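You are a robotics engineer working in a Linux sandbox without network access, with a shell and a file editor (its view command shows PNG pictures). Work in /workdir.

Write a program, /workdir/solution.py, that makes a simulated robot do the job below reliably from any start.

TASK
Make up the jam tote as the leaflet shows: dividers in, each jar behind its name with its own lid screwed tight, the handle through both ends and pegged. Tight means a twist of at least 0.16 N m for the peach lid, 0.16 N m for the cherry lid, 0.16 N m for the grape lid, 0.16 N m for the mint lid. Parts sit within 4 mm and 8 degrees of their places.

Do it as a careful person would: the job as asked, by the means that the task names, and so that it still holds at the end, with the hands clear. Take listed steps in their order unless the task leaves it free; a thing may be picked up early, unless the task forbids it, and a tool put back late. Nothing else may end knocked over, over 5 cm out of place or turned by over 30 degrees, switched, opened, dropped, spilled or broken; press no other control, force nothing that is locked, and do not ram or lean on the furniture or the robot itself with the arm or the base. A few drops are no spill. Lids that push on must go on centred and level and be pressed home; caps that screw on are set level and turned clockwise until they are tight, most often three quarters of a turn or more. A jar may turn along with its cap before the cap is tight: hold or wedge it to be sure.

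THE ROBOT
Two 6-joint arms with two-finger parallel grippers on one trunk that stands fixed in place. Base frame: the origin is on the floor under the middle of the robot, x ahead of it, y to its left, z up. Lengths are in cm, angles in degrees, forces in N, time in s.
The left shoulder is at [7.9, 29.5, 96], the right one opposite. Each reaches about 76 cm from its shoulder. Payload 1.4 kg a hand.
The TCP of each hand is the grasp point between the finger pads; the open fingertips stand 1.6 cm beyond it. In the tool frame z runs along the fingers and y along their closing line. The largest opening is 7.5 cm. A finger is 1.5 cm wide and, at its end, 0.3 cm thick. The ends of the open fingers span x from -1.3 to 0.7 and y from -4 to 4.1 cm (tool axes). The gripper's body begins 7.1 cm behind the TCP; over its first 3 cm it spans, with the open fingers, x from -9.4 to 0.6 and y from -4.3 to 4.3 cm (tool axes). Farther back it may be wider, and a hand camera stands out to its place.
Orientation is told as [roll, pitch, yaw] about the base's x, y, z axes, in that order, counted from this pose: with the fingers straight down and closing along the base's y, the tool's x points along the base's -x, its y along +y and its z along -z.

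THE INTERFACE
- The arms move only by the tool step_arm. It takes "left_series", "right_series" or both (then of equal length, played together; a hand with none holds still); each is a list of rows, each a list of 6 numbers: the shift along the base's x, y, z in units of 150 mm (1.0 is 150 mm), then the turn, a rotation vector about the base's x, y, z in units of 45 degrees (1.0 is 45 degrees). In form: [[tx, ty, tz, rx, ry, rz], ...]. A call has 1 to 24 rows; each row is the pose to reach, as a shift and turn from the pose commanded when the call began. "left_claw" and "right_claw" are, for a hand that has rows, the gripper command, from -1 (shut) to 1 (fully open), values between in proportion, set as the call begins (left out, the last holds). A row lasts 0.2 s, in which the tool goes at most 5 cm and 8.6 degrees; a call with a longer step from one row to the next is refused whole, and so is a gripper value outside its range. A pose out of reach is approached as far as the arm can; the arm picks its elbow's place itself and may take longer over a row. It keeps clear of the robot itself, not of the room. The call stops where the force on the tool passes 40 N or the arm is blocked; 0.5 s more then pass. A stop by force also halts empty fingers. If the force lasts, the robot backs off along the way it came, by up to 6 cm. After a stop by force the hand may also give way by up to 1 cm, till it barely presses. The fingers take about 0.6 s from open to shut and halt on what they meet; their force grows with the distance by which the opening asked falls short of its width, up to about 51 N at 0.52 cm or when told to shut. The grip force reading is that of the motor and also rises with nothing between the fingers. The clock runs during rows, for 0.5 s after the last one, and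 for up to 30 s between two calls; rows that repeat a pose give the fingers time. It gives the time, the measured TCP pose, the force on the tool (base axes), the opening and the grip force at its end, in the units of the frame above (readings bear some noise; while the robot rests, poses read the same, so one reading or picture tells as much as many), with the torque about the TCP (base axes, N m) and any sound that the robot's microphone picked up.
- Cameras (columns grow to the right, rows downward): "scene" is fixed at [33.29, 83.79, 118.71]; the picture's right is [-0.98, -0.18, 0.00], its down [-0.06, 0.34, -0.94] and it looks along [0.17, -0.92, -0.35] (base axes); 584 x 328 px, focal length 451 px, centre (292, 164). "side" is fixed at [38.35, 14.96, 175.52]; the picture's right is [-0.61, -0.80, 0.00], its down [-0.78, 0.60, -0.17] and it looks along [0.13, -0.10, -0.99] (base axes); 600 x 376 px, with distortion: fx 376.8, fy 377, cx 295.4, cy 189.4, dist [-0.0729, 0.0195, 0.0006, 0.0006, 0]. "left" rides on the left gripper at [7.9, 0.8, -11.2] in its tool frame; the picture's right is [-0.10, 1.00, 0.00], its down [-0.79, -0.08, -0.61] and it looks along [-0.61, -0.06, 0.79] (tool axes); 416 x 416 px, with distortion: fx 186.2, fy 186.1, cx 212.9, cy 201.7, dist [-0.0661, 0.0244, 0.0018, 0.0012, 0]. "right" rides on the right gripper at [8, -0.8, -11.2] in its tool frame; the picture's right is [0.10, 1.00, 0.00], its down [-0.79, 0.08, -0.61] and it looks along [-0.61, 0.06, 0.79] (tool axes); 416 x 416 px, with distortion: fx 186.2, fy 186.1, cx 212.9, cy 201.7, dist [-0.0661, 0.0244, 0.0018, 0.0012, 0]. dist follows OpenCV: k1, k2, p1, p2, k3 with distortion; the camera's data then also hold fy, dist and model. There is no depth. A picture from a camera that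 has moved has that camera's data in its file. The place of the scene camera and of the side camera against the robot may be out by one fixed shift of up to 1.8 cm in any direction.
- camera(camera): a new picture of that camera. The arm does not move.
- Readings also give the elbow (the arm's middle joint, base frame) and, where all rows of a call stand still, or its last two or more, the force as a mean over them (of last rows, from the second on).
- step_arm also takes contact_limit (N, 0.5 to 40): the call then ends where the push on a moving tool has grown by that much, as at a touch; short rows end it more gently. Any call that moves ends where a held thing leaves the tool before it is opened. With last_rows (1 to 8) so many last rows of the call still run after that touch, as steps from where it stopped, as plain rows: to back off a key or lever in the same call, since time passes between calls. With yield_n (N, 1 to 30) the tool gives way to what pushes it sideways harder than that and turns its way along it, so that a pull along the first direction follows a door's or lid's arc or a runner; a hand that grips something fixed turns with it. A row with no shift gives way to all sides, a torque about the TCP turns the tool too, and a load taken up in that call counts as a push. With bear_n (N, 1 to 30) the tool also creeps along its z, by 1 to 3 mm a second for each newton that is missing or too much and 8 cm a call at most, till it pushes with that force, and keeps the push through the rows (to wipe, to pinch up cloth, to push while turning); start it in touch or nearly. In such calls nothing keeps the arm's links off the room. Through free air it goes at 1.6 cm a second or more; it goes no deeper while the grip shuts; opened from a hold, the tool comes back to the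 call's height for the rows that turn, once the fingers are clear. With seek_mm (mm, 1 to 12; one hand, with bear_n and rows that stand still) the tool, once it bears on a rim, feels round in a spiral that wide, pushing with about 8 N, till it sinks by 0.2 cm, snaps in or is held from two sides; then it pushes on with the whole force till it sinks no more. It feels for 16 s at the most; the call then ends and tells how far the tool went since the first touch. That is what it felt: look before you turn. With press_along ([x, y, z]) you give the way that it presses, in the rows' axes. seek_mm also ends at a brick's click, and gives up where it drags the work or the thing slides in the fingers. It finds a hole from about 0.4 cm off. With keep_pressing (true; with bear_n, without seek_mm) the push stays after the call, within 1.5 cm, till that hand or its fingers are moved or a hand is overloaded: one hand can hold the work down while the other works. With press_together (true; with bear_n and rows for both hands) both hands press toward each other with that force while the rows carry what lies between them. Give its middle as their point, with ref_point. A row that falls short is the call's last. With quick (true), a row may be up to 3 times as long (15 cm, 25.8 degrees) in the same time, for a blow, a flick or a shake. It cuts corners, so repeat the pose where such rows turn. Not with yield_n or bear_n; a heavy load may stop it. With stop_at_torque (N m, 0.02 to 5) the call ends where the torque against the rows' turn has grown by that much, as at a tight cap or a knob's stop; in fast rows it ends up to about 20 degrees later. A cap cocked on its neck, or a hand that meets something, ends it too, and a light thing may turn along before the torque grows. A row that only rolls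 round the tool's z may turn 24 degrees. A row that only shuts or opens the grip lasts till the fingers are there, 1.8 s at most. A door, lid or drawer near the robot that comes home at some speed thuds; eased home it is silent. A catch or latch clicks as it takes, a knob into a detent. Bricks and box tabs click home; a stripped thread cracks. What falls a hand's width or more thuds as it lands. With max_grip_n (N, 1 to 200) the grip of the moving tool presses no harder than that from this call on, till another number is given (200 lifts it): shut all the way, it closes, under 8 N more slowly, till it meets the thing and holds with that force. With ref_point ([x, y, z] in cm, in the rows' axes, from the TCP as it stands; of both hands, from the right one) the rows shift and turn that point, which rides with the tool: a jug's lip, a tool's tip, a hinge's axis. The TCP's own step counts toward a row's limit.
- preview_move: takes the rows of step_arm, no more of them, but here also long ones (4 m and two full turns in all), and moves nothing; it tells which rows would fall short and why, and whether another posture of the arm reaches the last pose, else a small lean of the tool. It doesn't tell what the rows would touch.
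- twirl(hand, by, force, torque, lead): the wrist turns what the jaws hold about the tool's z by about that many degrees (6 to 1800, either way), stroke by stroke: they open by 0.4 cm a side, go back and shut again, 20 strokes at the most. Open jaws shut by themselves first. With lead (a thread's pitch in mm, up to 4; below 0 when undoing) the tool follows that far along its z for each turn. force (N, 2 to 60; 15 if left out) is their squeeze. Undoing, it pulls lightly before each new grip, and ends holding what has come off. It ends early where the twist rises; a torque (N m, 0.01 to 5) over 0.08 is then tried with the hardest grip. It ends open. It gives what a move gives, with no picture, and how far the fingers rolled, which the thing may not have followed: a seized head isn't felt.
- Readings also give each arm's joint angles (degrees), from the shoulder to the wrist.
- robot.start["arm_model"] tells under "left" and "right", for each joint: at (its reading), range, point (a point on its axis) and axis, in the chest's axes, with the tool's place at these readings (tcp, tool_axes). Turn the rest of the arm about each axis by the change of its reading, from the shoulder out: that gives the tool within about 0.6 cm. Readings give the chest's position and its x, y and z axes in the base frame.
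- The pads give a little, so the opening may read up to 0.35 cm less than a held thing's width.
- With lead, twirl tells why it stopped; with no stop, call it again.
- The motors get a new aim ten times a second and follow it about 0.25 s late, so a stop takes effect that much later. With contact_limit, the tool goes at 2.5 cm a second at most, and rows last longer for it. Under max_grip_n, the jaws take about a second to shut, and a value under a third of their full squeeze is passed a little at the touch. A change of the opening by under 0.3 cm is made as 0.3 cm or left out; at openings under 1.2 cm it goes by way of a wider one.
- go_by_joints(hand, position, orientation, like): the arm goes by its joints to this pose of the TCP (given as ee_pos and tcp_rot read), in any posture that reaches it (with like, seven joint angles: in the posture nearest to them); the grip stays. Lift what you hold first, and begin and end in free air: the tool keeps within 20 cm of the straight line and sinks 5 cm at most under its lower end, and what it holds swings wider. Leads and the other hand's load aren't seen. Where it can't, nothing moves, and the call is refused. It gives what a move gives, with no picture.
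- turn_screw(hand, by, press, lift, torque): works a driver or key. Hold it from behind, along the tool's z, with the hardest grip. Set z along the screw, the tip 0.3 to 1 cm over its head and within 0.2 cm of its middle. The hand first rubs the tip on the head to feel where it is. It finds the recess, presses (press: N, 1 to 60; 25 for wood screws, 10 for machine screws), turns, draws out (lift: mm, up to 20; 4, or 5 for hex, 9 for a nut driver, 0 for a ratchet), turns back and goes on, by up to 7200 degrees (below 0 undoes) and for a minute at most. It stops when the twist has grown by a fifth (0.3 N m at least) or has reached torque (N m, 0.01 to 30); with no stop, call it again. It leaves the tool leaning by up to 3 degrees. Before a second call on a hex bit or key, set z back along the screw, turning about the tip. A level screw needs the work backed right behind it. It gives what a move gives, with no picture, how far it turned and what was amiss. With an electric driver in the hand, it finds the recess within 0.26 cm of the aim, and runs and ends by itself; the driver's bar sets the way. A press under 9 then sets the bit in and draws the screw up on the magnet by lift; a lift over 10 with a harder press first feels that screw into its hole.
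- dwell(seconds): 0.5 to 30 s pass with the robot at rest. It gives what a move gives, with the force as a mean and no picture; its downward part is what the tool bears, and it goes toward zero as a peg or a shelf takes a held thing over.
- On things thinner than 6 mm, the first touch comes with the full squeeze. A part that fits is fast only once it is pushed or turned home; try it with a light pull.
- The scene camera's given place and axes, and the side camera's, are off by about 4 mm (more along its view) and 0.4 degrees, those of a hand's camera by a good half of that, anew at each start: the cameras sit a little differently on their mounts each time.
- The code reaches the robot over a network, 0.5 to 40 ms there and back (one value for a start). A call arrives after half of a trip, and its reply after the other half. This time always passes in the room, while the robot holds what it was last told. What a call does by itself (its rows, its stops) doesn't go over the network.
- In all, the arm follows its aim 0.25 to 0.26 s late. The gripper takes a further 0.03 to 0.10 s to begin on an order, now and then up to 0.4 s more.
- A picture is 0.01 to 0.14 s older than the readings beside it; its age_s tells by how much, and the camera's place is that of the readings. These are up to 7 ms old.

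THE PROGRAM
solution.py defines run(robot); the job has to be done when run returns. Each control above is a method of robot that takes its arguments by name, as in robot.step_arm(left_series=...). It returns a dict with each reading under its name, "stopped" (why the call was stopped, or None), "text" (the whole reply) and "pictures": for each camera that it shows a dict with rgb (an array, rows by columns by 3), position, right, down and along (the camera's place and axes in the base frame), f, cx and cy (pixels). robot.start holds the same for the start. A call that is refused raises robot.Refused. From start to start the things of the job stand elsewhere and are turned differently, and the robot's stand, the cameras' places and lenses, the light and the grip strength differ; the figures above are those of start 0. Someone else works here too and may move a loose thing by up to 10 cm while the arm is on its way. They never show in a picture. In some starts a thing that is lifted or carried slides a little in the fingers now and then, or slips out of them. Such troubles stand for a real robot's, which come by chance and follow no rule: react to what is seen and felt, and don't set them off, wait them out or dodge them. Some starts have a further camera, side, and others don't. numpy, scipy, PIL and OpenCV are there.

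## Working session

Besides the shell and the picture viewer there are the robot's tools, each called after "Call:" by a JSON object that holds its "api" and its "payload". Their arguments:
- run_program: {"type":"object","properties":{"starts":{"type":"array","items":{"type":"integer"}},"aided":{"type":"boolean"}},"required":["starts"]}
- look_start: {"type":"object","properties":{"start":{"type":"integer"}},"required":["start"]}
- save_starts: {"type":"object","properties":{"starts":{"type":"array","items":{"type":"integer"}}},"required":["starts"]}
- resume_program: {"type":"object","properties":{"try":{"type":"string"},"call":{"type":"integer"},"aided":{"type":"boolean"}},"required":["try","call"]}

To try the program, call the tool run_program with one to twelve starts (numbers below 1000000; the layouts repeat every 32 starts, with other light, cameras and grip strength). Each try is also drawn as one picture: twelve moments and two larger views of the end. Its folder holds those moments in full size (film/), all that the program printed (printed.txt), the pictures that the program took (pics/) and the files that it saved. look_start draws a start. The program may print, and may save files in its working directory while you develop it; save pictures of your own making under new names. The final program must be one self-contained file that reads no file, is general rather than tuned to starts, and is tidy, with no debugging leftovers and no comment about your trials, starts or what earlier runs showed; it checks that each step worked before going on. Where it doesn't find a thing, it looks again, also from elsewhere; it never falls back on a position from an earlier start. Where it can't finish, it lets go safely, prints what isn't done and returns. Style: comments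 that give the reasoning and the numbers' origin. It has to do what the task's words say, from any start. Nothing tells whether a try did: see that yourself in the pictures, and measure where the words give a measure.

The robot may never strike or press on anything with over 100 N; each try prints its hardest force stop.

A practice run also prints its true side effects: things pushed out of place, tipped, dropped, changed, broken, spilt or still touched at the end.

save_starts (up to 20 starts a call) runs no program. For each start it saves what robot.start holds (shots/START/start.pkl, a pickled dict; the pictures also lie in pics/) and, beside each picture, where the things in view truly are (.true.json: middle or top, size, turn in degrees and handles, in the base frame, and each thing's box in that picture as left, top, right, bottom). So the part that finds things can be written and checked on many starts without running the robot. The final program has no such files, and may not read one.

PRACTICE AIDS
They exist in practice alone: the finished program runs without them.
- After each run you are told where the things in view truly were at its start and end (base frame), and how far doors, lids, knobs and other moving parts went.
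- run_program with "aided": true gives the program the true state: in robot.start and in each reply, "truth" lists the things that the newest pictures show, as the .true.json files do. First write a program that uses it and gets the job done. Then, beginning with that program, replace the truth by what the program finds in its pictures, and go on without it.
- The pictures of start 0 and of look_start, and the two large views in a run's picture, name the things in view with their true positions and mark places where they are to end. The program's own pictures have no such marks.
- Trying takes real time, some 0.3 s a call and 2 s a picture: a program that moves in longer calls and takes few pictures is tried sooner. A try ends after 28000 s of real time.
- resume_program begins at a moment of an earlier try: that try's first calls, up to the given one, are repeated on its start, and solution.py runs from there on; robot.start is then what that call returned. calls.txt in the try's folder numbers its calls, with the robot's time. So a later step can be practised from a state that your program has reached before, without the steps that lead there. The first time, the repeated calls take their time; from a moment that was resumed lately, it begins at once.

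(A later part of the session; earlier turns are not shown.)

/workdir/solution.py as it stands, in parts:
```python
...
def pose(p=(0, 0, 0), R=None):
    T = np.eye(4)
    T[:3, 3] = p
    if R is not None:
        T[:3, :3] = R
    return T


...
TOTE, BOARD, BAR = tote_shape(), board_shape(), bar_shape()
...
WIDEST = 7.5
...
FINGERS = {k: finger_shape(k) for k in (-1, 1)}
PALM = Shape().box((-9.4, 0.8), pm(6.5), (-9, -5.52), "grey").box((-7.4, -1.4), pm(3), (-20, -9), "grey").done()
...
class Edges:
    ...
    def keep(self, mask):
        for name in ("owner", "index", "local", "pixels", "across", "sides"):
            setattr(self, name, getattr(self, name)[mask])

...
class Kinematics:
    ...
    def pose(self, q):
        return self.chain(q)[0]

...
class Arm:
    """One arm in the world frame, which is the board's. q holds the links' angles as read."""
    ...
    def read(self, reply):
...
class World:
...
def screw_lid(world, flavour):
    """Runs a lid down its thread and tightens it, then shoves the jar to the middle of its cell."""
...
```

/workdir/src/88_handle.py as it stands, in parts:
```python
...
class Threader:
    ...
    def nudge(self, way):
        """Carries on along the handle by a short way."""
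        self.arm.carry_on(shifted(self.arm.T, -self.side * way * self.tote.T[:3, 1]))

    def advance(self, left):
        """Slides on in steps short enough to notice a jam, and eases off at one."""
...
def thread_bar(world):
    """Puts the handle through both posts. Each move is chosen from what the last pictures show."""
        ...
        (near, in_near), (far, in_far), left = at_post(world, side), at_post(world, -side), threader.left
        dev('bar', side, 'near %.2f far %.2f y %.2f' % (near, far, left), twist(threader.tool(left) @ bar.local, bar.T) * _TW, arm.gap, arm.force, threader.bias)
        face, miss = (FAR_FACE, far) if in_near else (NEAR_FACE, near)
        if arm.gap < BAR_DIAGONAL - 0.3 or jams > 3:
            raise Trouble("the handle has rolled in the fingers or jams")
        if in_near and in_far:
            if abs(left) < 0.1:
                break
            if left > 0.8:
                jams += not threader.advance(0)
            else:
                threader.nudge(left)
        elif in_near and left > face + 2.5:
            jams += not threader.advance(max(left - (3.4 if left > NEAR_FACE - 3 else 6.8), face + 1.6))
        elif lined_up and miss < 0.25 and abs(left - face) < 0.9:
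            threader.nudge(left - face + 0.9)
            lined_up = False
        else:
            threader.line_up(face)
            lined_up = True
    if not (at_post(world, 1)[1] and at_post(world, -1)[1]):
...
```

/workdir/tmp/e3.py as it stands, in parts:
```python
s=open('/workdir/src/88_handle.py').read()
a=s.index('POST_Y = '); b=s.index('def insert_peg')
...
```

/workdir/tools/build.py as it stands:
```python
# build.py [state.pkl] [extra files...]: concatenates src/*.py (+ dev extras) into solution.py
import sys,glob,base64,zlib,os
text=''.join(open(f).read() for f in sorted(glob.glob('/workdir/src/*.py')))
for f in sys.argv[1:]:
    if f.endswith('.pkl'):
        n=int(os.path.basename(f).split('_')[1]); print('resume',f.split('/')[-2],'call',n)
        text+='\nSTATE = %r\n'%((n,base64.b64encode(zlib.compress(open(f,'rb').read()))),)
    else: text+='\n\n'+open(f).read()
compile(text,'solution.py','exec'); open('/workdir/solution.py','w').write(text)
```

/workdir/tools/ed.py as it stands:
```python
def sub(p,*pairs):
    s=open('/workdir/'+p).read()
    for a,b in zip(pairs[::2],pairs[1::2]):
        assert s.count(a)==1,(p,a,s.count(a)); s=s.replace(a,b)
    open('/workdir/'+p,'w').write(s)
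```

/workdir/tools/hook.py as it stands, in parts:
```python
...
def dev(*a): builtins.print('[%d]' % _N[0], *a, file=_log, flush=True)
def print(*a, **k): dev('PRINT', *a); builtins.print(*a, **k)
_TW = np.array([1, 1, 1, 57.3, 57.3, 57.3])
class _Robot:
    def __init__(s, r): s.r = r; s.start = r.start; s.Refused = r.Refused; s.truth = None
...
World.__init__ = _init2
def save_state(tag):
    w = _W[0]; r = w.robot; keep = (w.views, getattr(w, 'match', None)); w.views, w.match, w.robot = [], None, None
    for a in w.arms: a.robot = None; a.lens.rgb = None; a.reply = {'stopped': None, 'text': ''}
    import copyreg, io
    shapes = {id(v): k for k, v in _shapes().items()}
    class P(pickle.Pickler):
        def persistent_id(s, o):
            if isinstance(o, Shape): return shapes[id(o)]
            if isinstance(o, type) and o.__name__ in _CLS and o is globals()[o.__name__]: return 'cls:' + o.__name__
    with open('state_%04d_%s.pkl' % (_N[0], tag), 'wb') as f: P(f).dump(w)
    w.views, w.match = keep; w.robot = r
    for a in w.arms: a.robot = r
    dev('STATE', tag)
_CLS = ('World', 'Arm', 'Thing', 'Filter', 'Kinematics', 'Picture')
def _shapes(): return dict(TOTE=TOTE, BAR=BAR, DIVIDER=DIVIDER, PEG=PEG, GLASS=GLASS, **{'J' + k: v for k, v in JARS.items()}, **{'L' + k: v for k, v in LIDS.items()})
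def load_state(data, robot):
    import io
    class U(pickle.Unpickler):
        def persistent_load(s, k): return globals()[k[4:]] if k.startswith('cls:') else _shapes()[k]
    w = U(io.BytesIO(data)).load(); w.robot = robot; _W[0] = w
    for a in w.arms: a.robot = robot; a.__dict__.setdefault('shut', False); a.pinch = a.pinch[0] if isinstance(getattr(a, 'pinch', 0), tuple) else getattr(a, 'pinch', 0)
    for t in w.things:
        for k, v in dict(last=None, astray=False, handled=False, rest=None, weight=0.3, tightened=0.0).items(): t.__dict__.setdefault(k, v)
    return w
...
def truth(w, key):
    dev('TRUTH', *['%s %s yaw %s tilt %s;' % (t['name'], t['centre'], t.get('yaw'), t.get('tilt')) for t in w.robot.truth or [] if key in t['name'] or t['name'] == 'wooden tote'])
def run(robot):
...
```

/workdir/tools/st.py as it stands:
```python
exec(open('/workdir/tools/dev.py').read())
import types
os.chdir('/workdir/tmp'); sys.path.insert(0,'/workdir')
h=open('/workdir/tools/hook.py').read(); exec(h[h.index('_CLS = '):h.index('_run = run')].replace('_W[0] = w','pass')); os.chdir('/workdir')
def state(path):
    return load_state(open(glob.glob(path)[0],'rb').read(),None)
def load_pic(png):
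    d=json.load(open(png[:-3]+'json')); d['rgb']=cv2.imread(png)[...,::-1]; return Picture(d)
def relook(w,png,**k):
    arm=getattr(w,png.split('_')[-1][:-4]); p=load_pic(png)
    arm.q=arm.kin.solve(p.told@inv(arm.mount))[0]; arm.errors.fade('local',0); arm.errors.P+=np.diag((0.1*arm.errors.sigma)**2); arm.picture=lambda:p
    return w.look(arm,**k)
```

```bash
cd /workdir && cat > tmp/e4.py <<'EOF'
import sys; sys.path.insert(0,'/workdir/tools')
from ed import sub
sub('src/88_handle.py', '''            if left > 0.8:
                jams += not threader.advance(0)
            else:
                threader.nudge(left)
''', '''            if 0 < left < 0.8:
                threader.nudge(left)
            else:
                jams += not threader.advance(0)
''')
sub('tools/hook.py',
 "def print(*a, **k): dev('PRINT', *a); builtins.print(*a, **k)",
 "def print(*a, **k):\n    dev('PRINT', *a); builtins.print(*a, **k)\n    if str(a[0]).startswith('Trouble'): save_state('trouble', True); truth(_W[0], '')",
 "def save_state(tag):\n    w = _W[0]; r = w.robot; keep = (w.views, getattr(w, 'match', None)); w.views, w.match, w.robot = [], None, None\n",
 "def save_state(tag, views=False):\n    import copy\n    w = _W[0]; r = w.robot; keep = (w.views, getattr(w, 'match', None)); w.views, w.match, w.robot = [], None, None\n    for p, c, h in keep[0][-4:] * views: p = copy.copy(p); p.rgb = p.rgb.astype(np.uint8); w.views.append((p, c, h))\n",
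 "dict(TOTE=TOTE, BAR=BAR,", "dict(TOTE=TOTE, BAR=BAR, PALM=PALM, F1=FINGERS[1], F2=FINGERS[-1],",
 "    for t in w.things:\n        for k, v in", "    for p, _, _ in w.views: p.rgb = p.rgb.astype(np.float32)\n    for t in w.things:\n        for k, v in",
 "    for a in w.arms: a.robot = None; a.lens.rgb = None; a.reply = {'stopped': None, 'text': ''}", "    for a in w.arms: a.robot = None; a.lens.rgb = None; a.reply = {'stopped': getattr(a, 'reply', {}).get('stopped'), 'text': ''}",
 "    dev('TRUTH', *['%s %s yaw %s tilt %s;' % (t['name'], t['centre'], t.get('yaw'), t.get('tilt')) for t in w.robot.truth or [] if key in t['name'] or t['name'] == 'wooden tote'])",
 "    dev('TRUTH', *['%s %s yaw %s tilt %s;' % (t['name'], t.get('centre'), t.get('yaw'), t.get('tilt')) for t in w.robot.truth or [] if key in t['name'] or t['name'] == 'wooden tote'])")
EOF
python3 tmp/e4.py && python3 tools/build.py tools/hook.py && python3 -m pyflakes solution.py 2>/dev/null | head; cat > tmp/fake.py <<'EOF'
# Offline dry run: an ideal robot (goes where told, pictures always fit) to catch coding errors.
exec(open('/workdir/tools/st.py').read())
def dev(*a): print(*a)
def rel(*a): return ''
def save_state(*a): pass
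_TW = np.array([1, 1, 1, 57.3, 57.3, 57.3])
CALLS=[0]
def fake(w):
    def send(self, commands, **o):
        CALLS[0]+=1; c=np.array(commands[-1]); self.command=self.kin.pose(c); self.reply={'stopped':None,'text':''}
        if self.side+'_claw' in o:
            g=(o[self.side+'_claw']+1)*WIDEST/2; self.gap=g if g>0 else GAP(self)
        elif getattr(self,'aim',None) is not None: self.q=self.aim
        else: self.q=self.q+c-self.lastc
        self.aim=None; self.lastc=c
        return True
    f0=Arm.follow
    def follow(self,path,*a,**k): self.aim=np.array(path)[-1]; self.adrift=False; return f0(self,path,*a,**k)
    Arm.send=send; Arm.follow=follow
    def look(self,*arms,focus=()):
        CALLS[0]+=len(arms)
        for t in self.known: t.support=(0.7,100); t.astray=False
        return True
    World.look=look
    w.robot=types.SimpleNamespace(Refused=KeyError)
    for a in w.arms: a.aim=None; a.lastc=a.q
WIDTH=[1.0]
def GAP(arm): return WIDTH[0]
_pick=pick
def pick(world,arm,thing,grip,opening,width): WIDTH[0]=width-0.08; return _pick(world,arm,thing,grip,opening,width)
EOF
cat > tmp/t2.py <<'EOF'
exec(open('/workdir/tmp/fake.py').read())
w=state('/workdir/runs/033_start0/state_0646*'); fake(w); WIDTH[0]=4.45
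_c=check_lid
def check_lid(w,f): return 4.3
t=time.time(); screw_lid(w,'cherry'); print(CALLS,time.time()-t)
thread_bar(w); print(CALLS,time.time()-t)
EOF
OMP_NUM_THREADS=1 python3 tmp/t2.py
```

```text
turner cherry left 30 -40.0 -82.5
stroke total 43 + 0 z 4.30 [0.01 0.1 ] (0.7, 100) 
stroke total 85 + 0 z 4.30 [0.01 0.1 ] (0.7, 100) 
stroke total 128 + 0 z 4.30 [0.01 0.1 ] (0.7, 100) 
stroke total 170 + 0 z 4.30 [0.01 0.1 ] (0.7, 100) 
stroke total 213 + 0 z 4.30 [0.01 0.1 ] (0.7, 100) 
stroke total 255 + 0 z 4.30 [0.01 0.1 ] (0.7, 100) 
stroke total 298 + 0 z 4.30 [0.01 0.1 ] (0.7, 100) 
stroke total 340 + 0 z 4.30 [0.01 0.1 ] (0.7, 100) 
stroke total 340 + 22 z 4.30 [0.01 0.1 ] (0.7, 100) 
stroke total 340 + 44 z 4.30 [0.01 0.1 ] (0.7, 100) 
[47] 2.042922258377075
bar -1.0 near 3.50 far 3.50 y 26.40 [-0.   0.   3.5  0.   0.   0. ] 1.7639088914585772 [ 0.2  0.2 -1.7] [0. 0. 0. 0. 0. 0.]
bar -1.0 near 0.00 far 0.00 y 25.20 [-0.  0. -0.  0.  0.  0.] 1.7639088914585772 [ 0.2  0.2 -1.7] [0. 0. 0. 0. 0. 0.]
bar -1.0 near 0.00 far 0.00 y 24.00 [-0.  0. -0.  0.  0.  0.] 1.7639088914585772 [ 0.2  0.2 -1.7] [0. 0. 0. 0. 0. 0.]
bar -1.0 near 0.00 far 0.00 y 20.60 [-0.  0. -0.  0.  0.  0.] 1.7639088914585772 [ 0.2  0.2 -1.7] [0. 0. 0. 0. 0. 0.]
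bar -1.0 near 0.00 far 0.00 y 13.80 [-0.  0. -0.  0.  0.  0.] 1.7639088914585772 [ 0.2  0.2 -1.7] [0. 0. 0. 0. 0. 0.]
bar -1.0 near 0.00 far 0.00 y 7.00 [-0.  0. -0. -0.  0.  0.] 1.7639088914585772 [ 0.2  0.2 -1.7] [0. 0. 0. 0. 0. 0.]
bar -1.0 near 0.00 far 0.00 y 4.90 [-0.  0. -0. -0.  0.  0.] 1.7639088914585772 [ 0.2  0.2 -1.7] [0. 0. 0. 0. 0. 0.]
bar -1.0 near 0.00 far 0.00 y 3.60 [-0.  0. -0. -0.  0.  0.] 1.7639088914585772 [ 0.2  0.2 -1.7] [0. 0. 0. 0. 0. 0.]
bar -1.0 near 0.00 far 0.00 y 2.40 [-0.  0. -0. -0.  0.  0.] 1.7639088914585772 [ 0.2  0.2 -1.7] [0. 0. 0. 0. 0. 0.]
bar -1.0 near 0.00 far 0.00 y 0.00 [-0.  0. -0. -0.  0.  0.] 1.7639088914585772 [ 0.2  0.2 -1.7] [0. 0. 0. 0. 0. 0.]
verify handle [ 0.  -0.  -0.1] 0.00011459347208369784 (0.7, 100)
[95] 3.926795721054077
```

Call:
{"api": "run_program", "payload": {"starts": [100,101,102,103,104,105,106,107,108,109,110,111], "aided": true}}

```text
start 100: the program ran to its end; ended at 1660 s after 990 calls; force stops 0; side effects: none; picture: runs/034_start100/film.png
truly, at the start (base frame, cm): divider middle [45.5, 3.5, 76.4], turned -90.0 degrees; divider middle [45.5, -1.5, 76.4], turned -90.0 degrees; peach jam jar middle [61.0, 18.5, 77.4], turned -90.0 degrees; cherry jam jar middle [45.0, 18.5, 77.4], turned -90.0 degrees; grape jam jar middle [53.9, 11.6, 77.4], turned -111.0 degrees; mint jam jar middle [68.2, 11.8, 77.4], turned -31.0 degrees; handle bar middle [67.5, -8.0, 76.6], turned -90.0 degrees; handle peg middle [45.2, -6.1, 76.6], turned -98.0 degrees; handle peg middle [45.5, -12.2, 76.6], turned -90.0 degrees; peach lid middle [53.0, -21.0, 75.4], turned -90.0 degrees; cherry lid middle [61.0, -26.5, 75.4], turned -90.0 degrees; grape lid middle [44.5, -19.0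, 75.4], turned -90.0 degrees; mint lid middle [45.5, -26.8, 75.4], turned -90.0 degrees; wooden tote middle [56.0, -4.0, 81.1], turned -90.0 degrees; prep board middle [56.0, -4.0, 75.4], turned -90.0 degrees; orange t-shirt middle [61.1, 39.3, 77.2], its own corners (two of the hem, then the upper outer ends) [[61.6, 31.4, 74.1], [60.7, 38.6, 74.1], [70.9, 44.2, 74.1], [53.4, 33.8, 74.1]], the middle of its top edge [63.3, 47.7, 74.5], 21% lying open
truly, at the end (base frame, cm): divider middle [55.8, 1.0, 77.0], turned -89.0 degrees; divider middle [56.1, -9.6, 77.0], turned -89.0 degrees; peach jam jar middle [55.7, 3.4, 78.0], turned 28.0 degrees; cherry jam jar middle [55.7, -1.8, 78.0], turned 145.0 degrees; grape jam jar middle [56.0, -7.2, 78.0], turned 57.0 degrees; mint jam jar middle [56.0, -12.4, 78.0], turned -169.0 degrees; handle bar middle [55.9, -4.4, 85.4], turned -89.0 degrees; handle peg middle [55.7, 7.6, 85.8], turned 82.0 degrees; handle peg middle [56.0, -16.4, 85.8], turned -132.0 degrees; peach lid middle [55.7, 3.4, 80.3], turned -91.0 degrees; cherry lid middle [55.7, -1.8, 80.3], turned -91.0 degrees; grape lid middle [56.0, -7.2, 80.3], turned 178.0 degrees; mint lid middle [56.0, -12.4, 80.3], turned 12.0 degrees; orange t-shirt middle [61.1, 39.3, 77.2], its own corners (two of the hem, then the upper outer ends) [[61.6, 31.4, 74.1], [60.7, 38.6, 74.1], [70.9, 44.2, 74.1], [53.4, 33.8, 74.1]], the middle of its top edge [63.3, 47.7, 74.5], 21% lying open
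The tote is made up.

start 101: the program ran to its end; ended at 1650 s after 1012 calls; force stops 0; side effects: none; picture: runs/034_start101/film.png
truly, at the start (base frame, cm): divider middle [45.5, 3.5, 76.4], turned -90.0 degrees; divider middle [45.5, -1.5, 76.4], turned -90.0 degrees; peach jam jar middle [61.0, 18.5, 77.4], turned -90.0 degrees; cherry jam jar middle [45.0, 18.5, 77.4], turned -90.0 degrees; grape jam jar middle [53.0, 13.0, 77.4], turned -90.0 degrees; mint jam jar middle [67.5, 12.5, 77.4], turned -90.0 degrees; handle bar middle [67.5, -8.0, 76.6], turned -90.0 degrees; handle peg middle [44.9, -5.9, 76.6], turned -75.0 degrees; handle peg middle [45.5, -12.2, 76.6], turned -90.0 degrees; peach lid middle [53.0, -21.0, 75.4], turned -90.0 degrees; cherry lid middle [61.0, -26.5, 75.4], turned -90.0 degrees; grape lid middle [43.2, -18.3, 75.4], turned -60.0 degrees; mint lid middle [45.5, -26.8, 75.4], turned -90.0 degrees; wooden tote middle [56.0, -4.0, 81.1], turned -90.0 degrees; prep board middle [56.0, -4.0, 75.4], turned -90.0 degrees; orange t-shirt middle [61.1, 39.3, 77.2], its own corners (two of the hem, then the upper outer ends) [[61.6, 31.4, 74.1], [60.7, 38.6, 74.1], [70.9, 44.2, 74.1], [53.4, 33.8, 74.1]], the middle of its top edge [63.3, 47.7, 74.5], 21% lying open
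truly, at the end (base frame, cm): divider middle [55.8, 1.0, 77.0], turned -89.0 degrees; divider middle [56.1, -9.6, 77.0], turned -89.0 degrees; peach jam jar middle [55.6, 3.5, 78.0], turned 34.0 degrees; cherry jam jar middle [55.8, -1.8, 78.0], turned 143.0 degrees; grape jam jar middle [56.1, -7.2, 78.0], turned 133.0 degrees; mint jam jar middle [56.3, -12.3, 78.0], turned 116.0 degrees; handle bar middle [56.0, -4.2, 85.4], turned -89.0 degrees; handle peg middle [55.8, 7.8, 85.8], turned 98.0 degrees; handle peg middle [56.2, -16.2, 85.8], turned -144.0 degrees; peach lid middle [55.6, 3.5, 80.3], turned -74.0 degrees; cherry lid middle [55.8, -1.8, 80.3], turned -95.0 degrees; grape lid middle [56.1, -7.2, 80.3], turned -81.0 degrees; mint lid middle [56.3, -12.3, 80.3], turned -12.0 degrees; orange t-shirt middle [61.1, 39.3, 77.2], its own corners (two of the hem, then the upper outer ends) [[61.6, 31.4, 74.1], [60.7, 38.6, 74.1], [70.9, 44.2, 74.1], [53.4, 33.8, 74.1]], the middle of its top edge [63.3, 47.7, 74.5], 21% lying open; wooden tote middle [56.0, -4.2, 81.1], turned -89.0 degrees
Trouble (put the right divider in): the divider does not go in
The tote is made up.

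start 102: the program ran to its end; ended at 1905 s after 1062 calls; force stops 0; side effects: none; picture: runs/034_start102/film.png
truly, at the start (base frame, cm): divider middle [45.5, 3.5, 76.4], turned -90.0 degrees; divider middle [45.5, -1.5, 76.4], turned -90.0 degrees; peach jam jar middle [62.2, 18.3, 77.4], turned -177.0 degrees; cherry jam jar middle [45.0, 18.5, 77.4], turned -90.0 degrees; grape jam jar middle [53.0, 13.0, 77.4], turned -90.0 degrees; mint jam jar middle [67.5, 12.5, 77.4], turned -90.0 degrees; handle bar middle [67.5, -8.0, 76.6], turned -90.0 degrees; handle peg middle [45.5, -7.8, 76.6], turned -90.0 degrees; handle peg middle [45.5, -12.2, 76.6], turned -90.0 degrees; peach lid middle [53.0, -21.0, 75.4], turned -90.0 degrees; cherry lid middle [61.0, -26.5, 75.4], turned -90.0 degrees; grape lid middle [45.7, -17.3, 75.4], turned -62.0 degrees; mint lid middle [45.5, -26.8, 75.4], turned -90.0 degrees; orange t-shirt middle [61.1, 39.3, 77.2], its own corners (two of the hem, then the upper outer ends) [[61.6, 31.4, 74.1], [60.7, 38.6, 74.1], [70.9, 44.2, 74.1], [53.4, 33.8, 74.1]], the middle of its top edge [63.3, 47.7, 74.5], 21% lying open
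truly, at the end (base frame, cm): divider middle [55.9, 1.2, 77.0], turned -89.0 degrees; divider middle [55.9, -9.3, 77.0], turned -90.0 degrees; peach jam jar middle [55.8, 3.6, 78.0], turned -13.0 degrees; cherry jam jar middle [55.9, -1.6, 78.0], turned 141.0 degrees; grape jam jar middle [56.0, -6.9, 78.0], turned 124.0 degrees; mint jam jar middle [56.1, -12.1, 78.0], turned 168.0 degrees; handle bar middle [55.9, -2.8, 85.4], turned -91.0 degrees; handle peg middle [57.9, 27.4, 74.7], turned 159.0 degrees; handle peg middle [45.5, -12.2, 76.6], turned -90.0 degrees; peach lid middle [55.8, 3.6, 80.3], turned -82.0 degrees; cherry lid middle [55.9, -1.6, 80.3], turned -102.0 degrees; grape lid middle [56.0, -6.9, 80.3], turned -147.0 degrees; mint lid middle [56.1, -12.1, 80.3], turned 0.0 degrees; orange t-shirt middle [61.1, 39.3, 77.2], its own corners (two of the hem, then the upper outer ends) [[61.6, 31.4, 74.1], [60.7, 38.6, 74.1], [70.9, 44.2, 74.1], [53.4, 33.8, 74.1]], the middle of its top edge [63.3, 47.7, 74.5], 21% lying open
Trouble (put the right divider in): the fingers met something by the divider
Trouble (put the grape jar behind its name): the grape jar does not show in its place
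Trouble (put the grape jar behind its name): the fingers do not get round the grape jar
Trouble (screw the grape lid tight): the fingers met something by the grape lid
Trouble (peg the handle's left end): the peg does not show in its place
Trouble (peg the handle's left end): cannot find the peg
Trouble (peg the handle's left end): cannot find the peg
Trouble (peg the handle's left end): cannot find the peg
Trouble (peg the handle's left end): cannot find the peg
Trouble (peg the handle's left end): cannot find the peg
Not done: peg the handle's left end; peg the handle's right end

start 103: the program ran to its end; ended at 1465 s after 888 calls; force stops 0; side effects: none; picture: runs/034_start103/film.png
truly, at the start (base frame, cm): divider middle [45.5, 3.5, 76.4], turned -90.0 degrees; divider middle [45.5, -1.5, 76.4], turned -90.0 degrees; peach jam jar middle [61.0, 18.5, 77.4], turned -90.0 degrees; cherry jam jar middle [45.0, 18.5, 77.4], turned -90.0 degrees; grape jam jar middle [53.0, 13.0, 77.4], turned -90.0 degrees; mint jam jar middle [67.5, 12.5, 77.4], turned -90.0 degrees; handle bar middle [67.5, -8.0, 76.6], turned -90.0 degrees; handle peg middle [45.5, -7.8, 76.6], turned -90.0 degrees; handle peg middle [45.5, -12.2, 76.6], turned -90.0 degrees; peach lid middle [53.0, -21.0, 75.4], turned -90.0 degrees; cherry lid middle [61.0, -26.5, 75.4], turned -90.0 degrees; grape lid middle [43.6, -19.8, 75.4], turned -85.0 degrees; mint lid middle [45.5, -26.8, 75.4], turned -90.0 degrees; wooden tote middle [56.0, -4.0, 81.1], turned -90.0 degrees; prep board middle [56.0, -4.0, 75.4], turned -90.0 degrees; orange t-shirt middle [61.1, 39.3, 77.2], its own corners (two of the hem, then the upper outer ends) [[61.6, 31.4, 74.1],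 [60.7, 38.6, 74.1], [70.9, 44.2, 74.1], [53.4, 33.8, 74.1]], the middle of its top edge [63.3, 47.7, 74.5], 21% lying open
truly, at the end (base frame, cm): divider middle [55.6, 1.1, 77.0], turned -89.0 degrees; divider middle [55.8, -9.5, 77.0], turned -89.0 degrees; peach jam jar middle [55.5, 3.5, 78.0], turned 30.0 degrees; cherry jam jar middle [55.6, -1.7, 78.0], turned 130.0 degrees; grape jam jar middle [55.7, -7.1, 78.0], turned 135.0 degrees; mint jam jar middle [56.1, -12.3, 78.0], turned 122.0 degrees; handle bar middle [55.8, -4.1, 85.4], turned -90.0 degrees; handle peg middle [55.8, 7.8, 85.8], turned -98.0 degrees; handle peg middle [55.9, -16.1, 85.8], turned -139.0 degrees; peach lid middle [55.5, 3.5, 80.3], turned -81.0 degrees; cherry lid middle [55.6, -1.7, 80.3], turned -106.0 degrees; grape lid middle [55.7, -7.1, 80.3], turned -109.0 degrees; mint lid middle [56.1, -12.3, 80.3], turned -17.0 degrees; orange t-shirt middle [61.1, 39.3, 77.2], its own corners (two of the hem, then the upper outer ends) [[61.6, 31.4, 74.1], [60.7, 38.6, 74.1], [70.9, 44.2, 74.1], [53.4, 33.8, 74.1]], the middle of its top edge [63.3, 47.7, 74.5], 21% lying open; wooden tote middle [55.7, -4.2, 81.1], turned -90.0 degrees
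The tote is made up.

start 104: the program ran to its end; ended at 662 s after 398 calls; force stops 0; side effects: none; picture: runs/034_start104/film.png
truly, at the start (base frame, cm): divider middle [45.5, 3.5, 76.4], turned -90.0 degrees; divider middle [45.5, -1.5, 76.4], turned -90.0 degrees; peach jam jar middle [61.0, 18.5, 77.4], turned -90.0 degrees; cherry jam jar middle [46.8, 20.1, 77.4], turned 71.0 degrees; grape jam jar middle [53.0, 13.0, 77.4], turned -90.0 degrees; mint jam jar middle [67.5, 12.5, 77.4], turned -90.0 degrees; handle bar middle [67.5, -8.0, 76.6], turned -90.0 degrees; handle peg middle [46.5, -6.0, 76.6], turned 25.0 degrees; handle peg middle [45.5, -12.2, 76.6], turned -90.0 degrees; peach lid middle [53.0, -21.0, 75.4], turned -90.0 degrees; cherry lid middle [61.0, -26.5, 75.4], turned -90.0 degrees; grape lid middle [44.5, -19.0, 75.4], turned -90.0 degrees; mint lid middle [45.5, -26.8, 75.4], turned -90.0 degrees; wooden tote middle [56.0, -4.0, 81.1], turned -90.0 degrees; prep board middle [56.0, -4.0, 75.4], turned -90.0 degrees; orange t-shirt middle [61.1, 39.3, 77.2], its own corners (two of the hem, then the upper outer ends) [[61.6, 31.4, 74.1], [60.7, 38.6, 74.1], [70.9, 44.2, 74.1], [53.4, 33.8, 74.1]], the middle of its top edge [63.3, 47.7, 74.5], 21% lying open
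truly, at the end (base frame, cm): divider middle [55.8, 0.5, 77.0], turned -90.0 degrees; divider middle [55.9, -10.0, 77.0], turned -90.0 degrees; peach jam jar middle [55.6, 3.1, 78.0], turned 45.0 degrees; cherry jam jar middle [55.8, -2.0, 78.0], turned 76.0 degrees; grape jam jar middle [55.8, -7.4, 78.0], turned -115.0 degrees; mint jam jar middle [55.7, -12.6, 78.0], turned -116.0 degrees; handle bar middle [67.5, -8.0, 76.6], turned -90.0 degrees; handle peg middle [46.6, -4.3, 75.5], turned -2.0 degrees; handle peg middle [45.5, -12.2, 76.6], turned -90.0 degrees; peach lid middle [55.6, 3.1, 80.3], turned -68.0 degrees; cherry lid middle [61.0, -26.5, 75.4], turned -90.0 degrees; grape lid middle [44.5, -19.0, 75.4], turned -90.0 degrees; mint lid middle [43.8, 10.5, 75.4], turned -59.0 degrees; orange t-shirt middle [61.1, 39.3, 77.2], its own corners (two of the hem, then the upper outer ends) [[61.6, 31.4, 74.1], [60.7, 38.6, 74.1], [70.9, 44.2, 74.1], [53.4, 33.8, 74.1]], the middle of its top edge [63.3, 47.7, 74.5], 21% lying open; wooden tote middle [55.8, -4.7, 81.1], turned -90.0 degrees
Trouble (set the mint lid on): no place for the left camera
Trouble (set the mint lid on): no free way for the left arm
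Trouble (set the mint lid on): no free way for the left arm
Trouble (set the mint lid on): no free way for the left arm
Trouble (set the mint lid on): no free way for the left arm
Trouble (set the mint lid on): no free way for the left arm
Not done: set the mint lid on; screw the mint lid tight; set the grape lid on; screw the grape lid tight; set the cherry lid on; screw the cherry lid tight; put the handle through both ends; peg the handle's left end; peg the handle's right end

start 105: the program ran to its end; ended at 1615 s after 960 calls; force stops 0; side effects: none; picture: runs/034_start105/film.png
truly, at the start (base frame, cm): divider middle [45.5, 3.5, 76.4], turned -90.0 degrees; divider middle [45.5, -1.5, 76.4], turned -90.0 degrees; peach jam jar middle [61.0, 18.5, 77.4], turned -90.0 degrees; cherry jam jar middle [45.0, 18.5, 77.4], turned -90.0 degrees; grape jam jar middle [53.0, 13.0, 77.4], turned -90.0 degrees; mint jam jar middle [67.5, 12.5, 77.4], turned -90.0 degrees; handle bar middle [67.5, -8.0, 76.6], turned -90.0 degrees; handle peg middle [48.7, -7.1, 75.4], turned -91.0 degrees; handle peg middle [47.2, -12.3, 76.6], turned -26.0 degrees; peach lid middle [53.0, -21.0, 75.4], turned -90.0 degrees; cherry lid middle [60.2, -24.7, 75.4], turned -170.0 degrees; grape lid middle [44.5, -19.0, 75.4], turned -90.0 degrees; mint lid middle [45.5, -26.8, 75.4], turned -90.0 degrees; wooden tote middle [56.0, -4.0, 81.1], turned -90.0 degrees; prep board middle [56.0, -4.0, 75.4], turned -90.0 degrees; orange t-shirt middle [61.1, 39.3, 77.2], its own corners (two of the hem, then the upper outer ends) [[61.6, 31.4, 74.1], [60.7, 38.6, 74.1], [70.9, 44.2, 74.1], [53.4, 33.8, 74.1]], the middle of its top edge [63.3, 47.7, 74.5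], 21% lying open
truly, at the end (base frame, cm): divider middle [55.8, 1.2, 77.0], turned -90.0 degrees; divider middle [55.9, -9.4, 77.0], turned -90.0 degrees; peach jam jar middle [55.7, 3.6, 78.0], turned 27.0 degrees; cherry jam jar middle [56.0, -1.6, 78.0], turned 163.0 degrees; grape jam jar middle [56.1, -7.0, 78.0], turned 89.0 degrees; mint jam jar middle [56.1, -11.9, 78.0], turned 134.0 degrees; handle bar middle [55.8, -4.0, 85.4], turned -90.0 degrees; handle peg middle [55.7, 8.0, 85.8], turned 143.0 degrees; handle peg middle [48.7, -12.3, 75.5], turned -91.0 degrees; peach lid middle [55.7, 3.6, 80.3], turned -80.0 degrees; cherry lid middle [56.0, -1.6, 80.3], turned -165.0 degrees; grape lid middle [56.1, -7.0, 80.3], turned -159.0 degrees; mint lid middle [56.1, -11.9, 80.3], turned -144.0 degrees; orange t-shirt middle [61.1, 39.3, 77.2], its own corners (two of the hem, then the upper outer ends) [[61.6, 31.4, 74.1], [60.7, 38.6, 74.1], [70.9, 44.2, 74.1], [53.4, 33.8, 74.1]], the middle of its top edge [63.3, 47.7, 74.5], 21% lying open; wooden tote middle [55.8, -4.0, 81.1], turned -90.0 degrees
Trouble (set the mint lid on): no place for the left camera
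Trouble (peg the handle's left end): the peg had to be moved first
Trouble (peg the handle's right end): the peg was moved
Trouble (peg the handle's right end): the fingers do not get round the peg
Trouble (peg the handle's right end): the fingers do not get round the peg
Trouble (peg the handle's right end): the fingers do not get round the peg
Trouble (peg the handle's right end): the fingers do not get round the peg
Trouble (peg the handle's right end): the fingers do not get round the peg
Not done: peg the handle's right end

start 106: the program ran to its end; ended at 2060 s after 1268 calls; force stops 0; side effects: none; picture: runs/034_start106/film.png
truly, at the start (base frame, cm): divider middle [45.5, -1.5, 76.4], turned -90.0 degrees; divider middle [45.5, -6.5, 76.4], turned -90.0 degrees; peach jam jar middle [61.0, 13.5, 77.4], turned -90.0 degrees; cherry jam jar middle [43.1, 15.3, 77.4], turned 81.0 degrees; grape jam jar middle [53.0, 8.0, 77.4], turned -90.0 degrees; mint jam jar middle [67.5, 7.5, 77.4], turned -90.0 degrees; handle bar middle [67.5, -13.0, 76.6], turned -90.0 degrees; handle peg middle [45.5, -12.8, 76.6], turned -90.0 degrees; handle peg middle [45.5, -17.2, 76.6], turned -90.0 degrees; peach lid middle [53.0, -26.0, 75.4], turned -90.0 degrees; cherry lid middle [61.0, -31.5, 75.4], turned -90.0 degrees; grape lid middle [44.5, -24.0, 75.4], turned -90.0 degrees; mint lid middle [45.5, -31.8, 75.4], turned -90.0 degrees; wooden tote middle [56.0, -9.0, 81.1], turned -90.0 degrees; prep board middle [56.0, -9.0, 75.4], turned -90.0 degrees; orange t-shirt middle [61.1, 34.3, 77.2], its own corners (two of the hem, then the upper outer ends) [[61.6, 26.4, 74.1], [60.7, 33.6, 74.1], [70.9, 39.2, 74.1], [53.4, 28.8,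 74.1]], the middle of its top edge [63.3, 42.7, 74.5], 21% lying open
truly, at the end (base frame, cm): divider middle [55.6, -4.0, 77.0], turned -90.0 degrees; divider middle [55.5, -14.6, 77.0], turned -90.0 degrees; peach jam jar middle [55.4, -1.5, 78.0], turned -169.0 degrees; cherry jam jar middle [55.9, -6.6, 78.0], turned -61.0 degrees; grape jam jar middle [55.9, -12.2, 78.0], turned -169.0 degrees; mint jam jar middle [55.3, -17.3, 78.0], turned 166.0 degrees; handle bar middle [55.6, -9.4, 85.4], turned -91.0 degrees; handle peg middle [55.8, 2.6, 85.9], turned -50.0 degrees; handle peg middle [55.4, -21.4, 85.8], turned -105.0 degrees; peach lid middle [55.4, -1.5, 80.3], turned -65.0 degrees; cherry lid middle [55.9, -6.6, 80.3], turned -87.0 degrees; grape lid middle [55.9, -12.2, 80.3], turned -7.0 degrees; mint lid middle [55.3, -17.3, 80.3], turned -112.0 degrees; orange t-shirt middle [61.1, 34.3, 77.2], its own corners (two of the hem, then the upper outer ends) [[61.6, 26.4, 74.1], [60.7, 33.6, 74.1], [70.9, 39.2, 74.1], [53.4, 28.8, 74.1]], the middle of its top edge [63.3, 42.7, 74.5], 21% lying open; wooden tote middle [55.6, -9.2, 81.1], turned -90.0 degrees; prep board middle [56.0, -9.0, 75.4], turned -90.0 degrees
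Trouble (put the left divider in): the divider does not go in
Trouble (put the peach jar behind its name): the fingers do not get round the peach jar
Trouble (put the peach jar behind its name): the move with the peach jar went wrong: stopped in row 5 (right hand): the arm was blocked; the commanded pose is now the measured one
Trouble (put the peach jar behind its name): the move with the peach jar went wrong: stopped in row 4 (right hand): the arm was blocked; the commanded pose is now the measured one
Trouble (put the peach jar behind its name): the move with the peach jar went wrong: stopped in row 4 (right hand): the arm was blocked; the commanded pose is now the measured one
Trouble (put the peach jar behind its name): the move with the peach jar went wrong: stopped in row 5 (right hand): the arm was blocked; the commanded pose is now the measured one
Trouble (put the mint jar behind its name): the fingers do not get round the mint jar
Trouble (put the mint jar behind its name): the fingers do not get round the mint jar
Trouble (put the mint jar behind its name): the fingers do not get round the mint jar
Trouble (put the mint jar behind its name): the fingers do not get round the mint jar
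Trouble (put the mint jar behind its name): the fingers do not get round the mint jar
Trouble (set the mint lid on): no place for the left camera
Trouble (screw the grape lid tight): the grape lid does not show on its jar
The tote is made up.

start 107: the program ran to its end; ended at 1611 s after 993 calls; force stops 0; side effects: none; picture: runs/034_start107/film.png
truly, at the start (base frame, cm): divider middle [45.5, 3.5, 76.4], turned -90.0 degrees; divider middle [45.5, -1.5, 76.4], turned -90.0 degrees; peach jam jar middle [60.7, 19.9, 77.4], turned -177.0 degrees; cherry jam jar middle [45.0, 18.5, 77.4], turned -90.0 degrees; grape jam jar middle [53.0, 13.0, 77.4], turned -90.0 degrees; mint jam jar middle [67.5, 12.5, 77.4], turned -90.0 degrees; handle bar middle [67.5, -8.0, 76.6], turned -90.0 degrees; handle peg middle [45.5, -7.8, 76.6], turned -90.0 degrees; handle peg middle [49.0, -13.7, 75.4], turned -61.0 degrees; peach lid middle [54.3, -19.8, 75.4], turned 57.0 degrees; cherry lid middle [61.0, -26.5, 75.4], turned -90.0 degrees; grape lid middle [44.5, -19.0, 75.4], turned -90.0 degrees; mint lid middle [45.5, -26.8, 75.4], turned -90.0 degrees; orange t-shirt middle [61.1, 39.3, 77.2], its own corners (two of the hem, then the upper outer ends) [[61.6, 31.4, 74.1], [60.7, 38.6, 74.1], [70.9, 44.2, 74.1], [53.4, 33.8, 74.1]], the middle of its top edge [63.3, 47.7, 74.5], 21% lying open
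truly, at the end (base frame, cm): divider middle [55.9, 1.3, 77.0], turned -91.0 degrees; divider middle [55.9, -9.3, 77.0], turned -91.0 degrees; peach jam jar middle [55.9, 3.7, 78.0], turned -59.0 degrees; cherry jam jar middle [55.9, -1.6, 78.0], turned 105.0 degrees; grape jam jar middle [55.8, -6.9, 78.0], turned 116.0 degrees; mint jam jar middle [56.0, -12.0, 78.0], turned 132.0 degrees; handle bar middle [55.9, -3.9, 85.4], turned -91.0 degrees; handle peg middle [56.0, 8.1, 85.8], turned -47.0 degrees; handle peg middle [55.7, -15.8, 85.8], turned -10.0 degrees; peach lid middle [55.9, 3.7, 80.3], turned 30.0 degrees; cherry lid middle [55.9, -1.6, 80.3], turned -112.0 degrees; grape lid middle [55.8, -6.9, 80.3], turned -136.0 degrees; mint lid middle [56.0, -12.0, 80.3], turned -31.0 degrees; orange t-shirt middle [61.1, 39.3, 77.2], its own corners (two of the hem, then the upper outer ends) [[61.6, 31.4, 74.1], [60.7, 38.6, 74.1], [70.9, 44.2, 74.1], [53.4, 33.8, 74.1]], the middle of its top edge [63.3, 47.7, 74.5], 21% lying open; wooden tote middle [55.9, -4.0, 81.1], turned -91.0 degrees
Trouble (put the cherry jar behind its name): the cherry jar was moved
Trouble (peg the handle's right end): the peg had to be moved first
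The tote is made up.

start 108: the program ran to its end; ended at 379 s after 204 calls; force stops 0; side effects: none; picture: runs/034_start108/film.png
truly, at the start (base frame, cm): divider middle [45.5, -1.5, 76.4], turned -90.0 degrees; divider middle [45.5, -6.5, 76.4], turned -90.0 degrees; peach jam jar middle [61.0, 13.5, 77.4], turned -90.0 degrees; cherry jam jar middle [45.0, 13.5, 77.4], turned -90.0 degrees; grape jam jar middle [53.0, 8.0, 77.4], turned -90.0 degrees; mint jam jar middle [67.5, 7.5, 77.4], turned -90.0 degrees; handle bar middle [67.5, -13.0, 76.6], turned -90.0 degrees; handle peg middle [45.5, -12.8, 76.6], turned -90.0 degrees; handle peg middle [45.5, -17.2, 76.6], turned -90.0 degrees; peach lid middle [53.3, -24.8, 75.4], turned 101.0 degrees; cherry lid middle [62.7, -31.7, 75.4], turned -58.0 degrees; grape lid middle [44.5, -24.0, 75.4], turned -90.0 degrees; mint lid middle [45.5, -31.8, 75.4], turned -90.0 degrees; wooden tote middle [56.0, -9.0, 81.1], turned -90.0 degrees; prep board middle [56.0, -9.0, 75.4], turned -90.0 degrees; orange t-shirt middle [61.1, 34.3, 77.2], its own corners (two of the hem, then the upper outer ends) [[61.6, 26.4, 74.1], [60.7, 33.6, 74.1], [70.9, 39.2, 74.1], [53.4, 28.8, 74.1]], the middle of its top edge [63.3, 42.7, 74.5], 21% lying open
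truly, at the end (base frame, cm): divider middle [55.9, -3.8, 77.0], turned -90.0 degrees; divider middle [55.9, -14.4, 77.0], turned -89.0 degrees; peach jam jar middle [55.9, -1.1, 78.0], turned -60.0 degrees; cherry jam jar middle [45.0, 13.5, 77.4], turned -90.0 degrees; grape jam jar middle [53.0, 8.0, 77.4], turned -90.0 degrees; mint jam jar middle [56.0, -16.9, 78.0], turned -109.0 degrees; handle bar middle [67.5, -13.0, 76.6], turned -90.0 degrees; handle peg middle [45.5, -12.8, 76.6], turned -90.0 degrees; handle peg middle [45.5, -17.2, 76.6], turned -90.0 degrees; peach lid middle [53.3, -24.8, 75.4], turned 101.0 degrees; cherry lid middle [62.7, -31.7, 75.4], turned -58.0 degrees; grape lid middle [44.5, -24.0, 75.4], turned -90.0 degrees; mint lid middle [45.5, -31.8, 75.4], turned -90.0 degrees; orange t-shirt middle [61.1, 34.3, 77.2], its own corners (two of the hem, then the upper outer ends) [[61.6, 26.4, 74.1], [60.7, 33.6, 74.1], [70.9, 39.2, 74.1], [53.4, 28.8, 74.1]], the middle of its top edge [63.3, 42.7, 74.5], 21% lying open; wooden tote middle [55.9, -9.1, 81.1], turned -90.0 degrees; prep board middle [56.0, -9.0, 75.4], turned -90.0 degrees
Trouble (put the peach jar behind its name): the move with the peach jar went wrong: stopped in row 5 (right hand): the arm was blocked; the commanded pose is now the measured one
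Trouble (put the peach jar behind its name): the move with the peach jar went wrong: stopped in row 4 (right hand): the arm was blocked; the commanded pose is now the measured one
Trouble (put the peach jar behind its name): the move with the peach jar went wrong: stopped in row 5 (right hand): the arm was blocked; the commanded pose is now the measured one
Trouble (put the grape jar behind its name): the fingers do not get round the grape jar
Trouble (put the grape jar behind its name): the fingers do not get round the grape jar
Trouble (put the grape jar behind its name): the fingers do not get round the grape jar
Trouble (put the grape jar behind its name): the fingers do not get round the grape jar
Trouble (put the grape jar behind its name): the fingers do not get round the grape jar
Trouble (put the grape jar behind its name): the fingers do not get round the grape jar
Not done: put the grape jar behind its name; put the cherry jar behind its name; set the peach lid on; screw the peach lid tight; set the mint lid on; screw the mint lid tight; set the grape lid on; screw the grape lid tight; set the cherry lid on; screw the cherry lid tight; put the handle through both ends; peg the handle's left end; peg the handle's right end

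start 109: the program ran to its end; ended at 1434 s after 893 calls; force stops 0; side effects: none; picture: runs/034_start109/film.png
truly, at the start (base frame, cm): divider middle [45.5, 13.5, 76.4], turned -90.0 degrees; divider middle [45.5, 8.5, 76.4], turned -90.0 degrees; peach jam jar middle [61.0, 28.5, 77.4], turned -90.0 degrees; cherry jam jar middle [45.0, 28.5, 77.4], turned -90.0 degrees; grape jam jar middle [54.0, 24.6, 77.4], turned -85.0 degrees; mint jam jar middle [67.5, 22.5, 77.4], turned -90.0 degrees; handle bar middle [67.5, 2.0, 76.6], turned -90.0 degrees; handle peg middle [45.5, 2.2, 76.6], turned -90.0 degrees; handle peg middle [45.5, -2.2, 76.6], turned -90.0 degrees; peach lid middle [52.1, -12.9, 75.4], turned -100.0 degrees; cherry lid middle [61.0, -16.5, 75.4], turned -90.0 degrees; grape lid middle [44.5, -9.0, 75.4], turned -90.0 degrees; mint lid middle [45.5, -16.8, 75.4], turned -90.0 degrees; orange t-shirt middle [61.1, 49.3, 77.2], its own corners (two of the hem, then the upper outer ends) [[61.6, 41.4, 74.1], [60.7, 48.6, 74.1], [70.9, 54.2, 74.1], [53.4, 43.8, 74.1]], the middle of its top edge [63.3, 57.7, 74.5], 21% lying open
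truly, at the end (base frame, cm): divider middle [55.9, 11.4, 77.0], turned -90.0 degrees; divider middle [56.0, 0.8, 77.0], turned -90.0 degrees; peach jam jar middle [55.6, 13.8, 78.0], turned 147.0 degrees; cherry jam jar middle [55.8, 9.0, 78.0], turned 141.0 degrees; grape jam jar middle [55.8, 3.6, 78.0], turned 124.0 degrees; mint jam jar middle [55.9, -1.8, 78.0], turned 105.0 degrees; handle bar middle [55.9, 5.9, 85.4], turned -90.0 degrees; handle peg middle [56.0, -6.0, 85.8], turned -151.0 degrees; peach lid middle [55.6, 13.8, 80.3], turned -82.0 degrees; cherry lid middle [55.8, 9.0, 80.3], turned -86.0 degrees; grape lid middle [55.8, 3.6, 80.3], turned -103.0 degrees; mint lid middle [55.9, -1.8, 80.3], turned -155.0 degrees; orange t-shirt middle [61.1, 49.3, 77.2], its own corners (two of the hem, then the upper outer ends) [[61.6, 41.4, 74.1], [60.7, 48.6, 74.1], [70.9, 54.2, 74.1], [53.4, 43.8, 74.1]], the middle of its top edge [63.3, 57.7, 74.5], 21% lying open; wooden tote middle [55.9, 6.0, 81.1], turned -90.0 degrees
Trouble (screw the peach lid tight): the peach lid does not turn
The tote is made up.

start 110: the program ran to its end; ended at 1612 s after 907 calls; force stops 0; side effects: none; picture: runs/034_start110/film.png
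truly, at the start (base frame, cm): divider middle [45.5, 8.5, 76.4], turned -90.0 degrees; divider middle [45.5, 3.5, 76.4], turned -90.0 degrees; peach jam jar middle [61.0, 23.5, 77.4], turned -90.0 degrees; cherry jam jar middle [45.0, 23.5, 77.4], turned -90.0 degrees; grape jam jar middle [53.0, 18.0, 77.4], turned -90.0 degrees; mint jam jar middle [67.5, 17.5, 77.4], turned -90.0 degrees; handle bar middle [67.5, -3.0, 76.6], turned -90.0 degrees; handle peg middle [47.0, -1.2, 76.6], turned 118.0 degrees; handle peg middle [45.5, -7.2, 76.6], turned -90.0 degrees; peach lid middle [53.0, -16.0, 75.4], turned -90.0 degrees; cherry lid middle [61.0, -21.5, 75.4], turned -90.0 degrees; grape lid middle [45.6, -15.3, 75.4], turned -70.0 degrees; mint lid middle [45.5, -21.8, 75.4], turned -90.0 degrees; orange t-shirt middle [61.1, 44.3, 77.2], its own corners (two of the hem, then the upper outer ends) [[61.6, 36.4, 74.1], [60.7, 43.6, 74.1], [70.9, 49.2, 74.1], [53.4, 38.8, 74.1]], the middle of its top edge [63.3, 52.7, 74.5], 21% lying open
truly, at the end (base frame, cm): divider middle [55.7, 6.1, 77.0], turned -90.0 degrees; divider middle [55.8, -4.5, 77.0], turned -90.0 degrees; peach jam jar middle [55.7, 8.6, 78.0], turned 30.0 degrees; cherry jam jar middle [55.6, 3.4, 78.0], turned 152.0 degrees; grape jam jar middle [55.7, -2.1, 78.0], turned 123.0 degrees; mint jam jar middle [56.0, -7.2, 78.0], turned 119.0 degrees; handle bar middle [55.7, 0.9, 85.4], turned -90.0 degrees; handle peg middle [48.2, -0.1, 75.5], turned 134.0 degrees; handle peg middle [45.5, -7.2, 76.6], turned -90.0 degrees; peach lid middle [55.7, 8.6, 80.3], turned -81.0 degrees; cherry lid middle [55.6, 3.4, 80.3], turned -98.0 degrees; grape lid middle [55.7, -2.1, 80.3], turned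 -78.0 degrees; mint lid middle [56.0, -7.2, 80.3], turned -140.0 degrees; orange t-shirt middle [61.1, 44.3, 77.2], its own corners (two of the hem, then the upper outer ends) [[61.6, 36.4, 74.1], [60.7, 43.6, 74.1], [70.9, 49.2, 74.1], [53.4, 38.8, 74.1]], the middle of its top edge [63.3, 52.7, 74.5], 21% lying open
Trouble (screw the mint lid tight): cannot find the peg
Trouble (screw the mint lid tight): cannot find the peg
Trouble (peg the handle's left end): the fingers do not get round the peg
Trouble (peg the handle's left end): the fingers do not get round the peg
Trouble (peg the handle's left end): the fingers do not get round the peg
Trouble (peg the handle's left end): the fingers do not get round the peg
Trouble (peg the handle's left end): the fingers do not get round the peg
Trouble (peg the handle's left end): the fingers do not get round the peg
Not done: peg the handle's left end; peg the handle's right end

start 111: the program ran to its end; ended at 49 s after 42 calls; force stops 1, the hardest at 709 N; side effects: none; picture: runs/034_start111/film.png
truly, at the start (base frame, cm): divider middle [45.5, -1.5, 76.4], turned -90.0 degrees; divider middle [45.5, -6.5, 76.4], turned -90.0 degrees; peach jam jar middle [59.6, 14.6, 77.4], turned 100.0 degrees; cherry jam jar middle [45.0, 13.5, 77.4], turned -90.0 degrees; grape jam jar middle [52.0, 9.9, 77.4], turned 68.0 degrees; mint jam jar middle [67.5, 7.5, 77.4], turned -90.0 degrees; handle bar middle [67.5, -13.0, 76.6], turned -90.0 degrees; handle peg middle [45.5, -12.8, 76.6], turned -90.0 degrees; handle peg middle [45.5, -17.2, 76.6], turned -90.0 degrees; peach lid middle [53.0, -26.0, 75.4], turned -90.0 degrees; cherry lid middle [61.0, -31.5, 75.4], turned -90.0 degrees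; grape lid middle [46.2, -24.4, 75.4], turned -158.0 degrees; mint lid middle [45.5, -31.8, 75.4], turned -90.0 degrees; wooden tote middle [56.0, -9.0, 81.1], turned -90.0 degrees; prep board middle [56.0, -9.0, 75.4], turned -90.0 degrees; orange t-shirt middle [61.1, 34.3, 77.2], its own corners (two of the hem, then the upper outer ends) [[61.6, 26.4, 74.1], [60.7, 33.6, 74.1], [70.9, 39.2, 74.1], [53.4, 28.8, 74.1]], the middle of its top edge [63.3, 42.7, 74.5], 21% lying open
truly, at the end (base frame, cm): divider middle [78.9, 152.4, 77.1], turned 117.0 degrees; divider middle [45.5, -6.6, 76.4], turned -90.0 degrees; peach jam jar middle [59.6, 14.5, 77.4], turned 100.0 degrees; cherry jam jar middle [45.0, 13.3, 77.4], turned -90.0 degrees; grape jam jar middle [52.0, 9.8, 77.4], turned 68.0 degrees; mint jam jar middle [67.5, 7.5, 77.4], turned -90.0 degrees; handle bar middle [67.5, -13.0, 76.6], turned -90.0 degrees; handle peg middle [45.5, -12.9, 76.6], turned -90.0 degrees; handle peg middle [45.5, -17.3, 76.6], turned -90.0 degrees; peach lid middle [53.0, -26.0, 75.4], turned -90.0 degrees; cherry lid middle [61.0, -31.5, 75.4], turned -90.0 degrees; grape lid middle [46.2, -24.4, 75.4], turned -158.0 degrees; mint lid middle [45.5, -31.8, 75.4], turned -90.0 degrees; orange t-shirt middle [61.1, 34.3, 77.2], its own corners (two of the hem, then the upper outer ends) [[61.6, 26.4, 74.1], [60.7, 33.6, 74.1], [70.9, 39.2, 74.1], [53.4, 28.8, 74.1]], the middle of its top edge [63.3, 42.7, 74.5], 21% lying open
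Trouble (put the left divider in): the fingers missed the divider
Trouble (put the left divider in): the right arm was stopped: None
Trouble (put the left divider in): the right arm was stopped: None
Trouble (put the left divider in): the right arm was stopped: None
Trouble (put the left divider in): the right arm was stopped: None
Trouble (put the left divider in): the right arm was stopped: None
Trouble (clearing the right hand): the right arm was stopped: None
Not done: put the left divider in; put the right divider in; put the peach jar behind its name; put the mint jar behind its name; put the grape jar behind its name; put the cherry jar behind its name; set the peach lid on; screw the peach lid tight; set the mint lid on; screw the mint lid tight; set the grape lid on; screw the grape lid tight; set the cherry lid on; screw the cherry lid tight; put the handle through both ends; peg the handle's left end; peg the handle's right end
```

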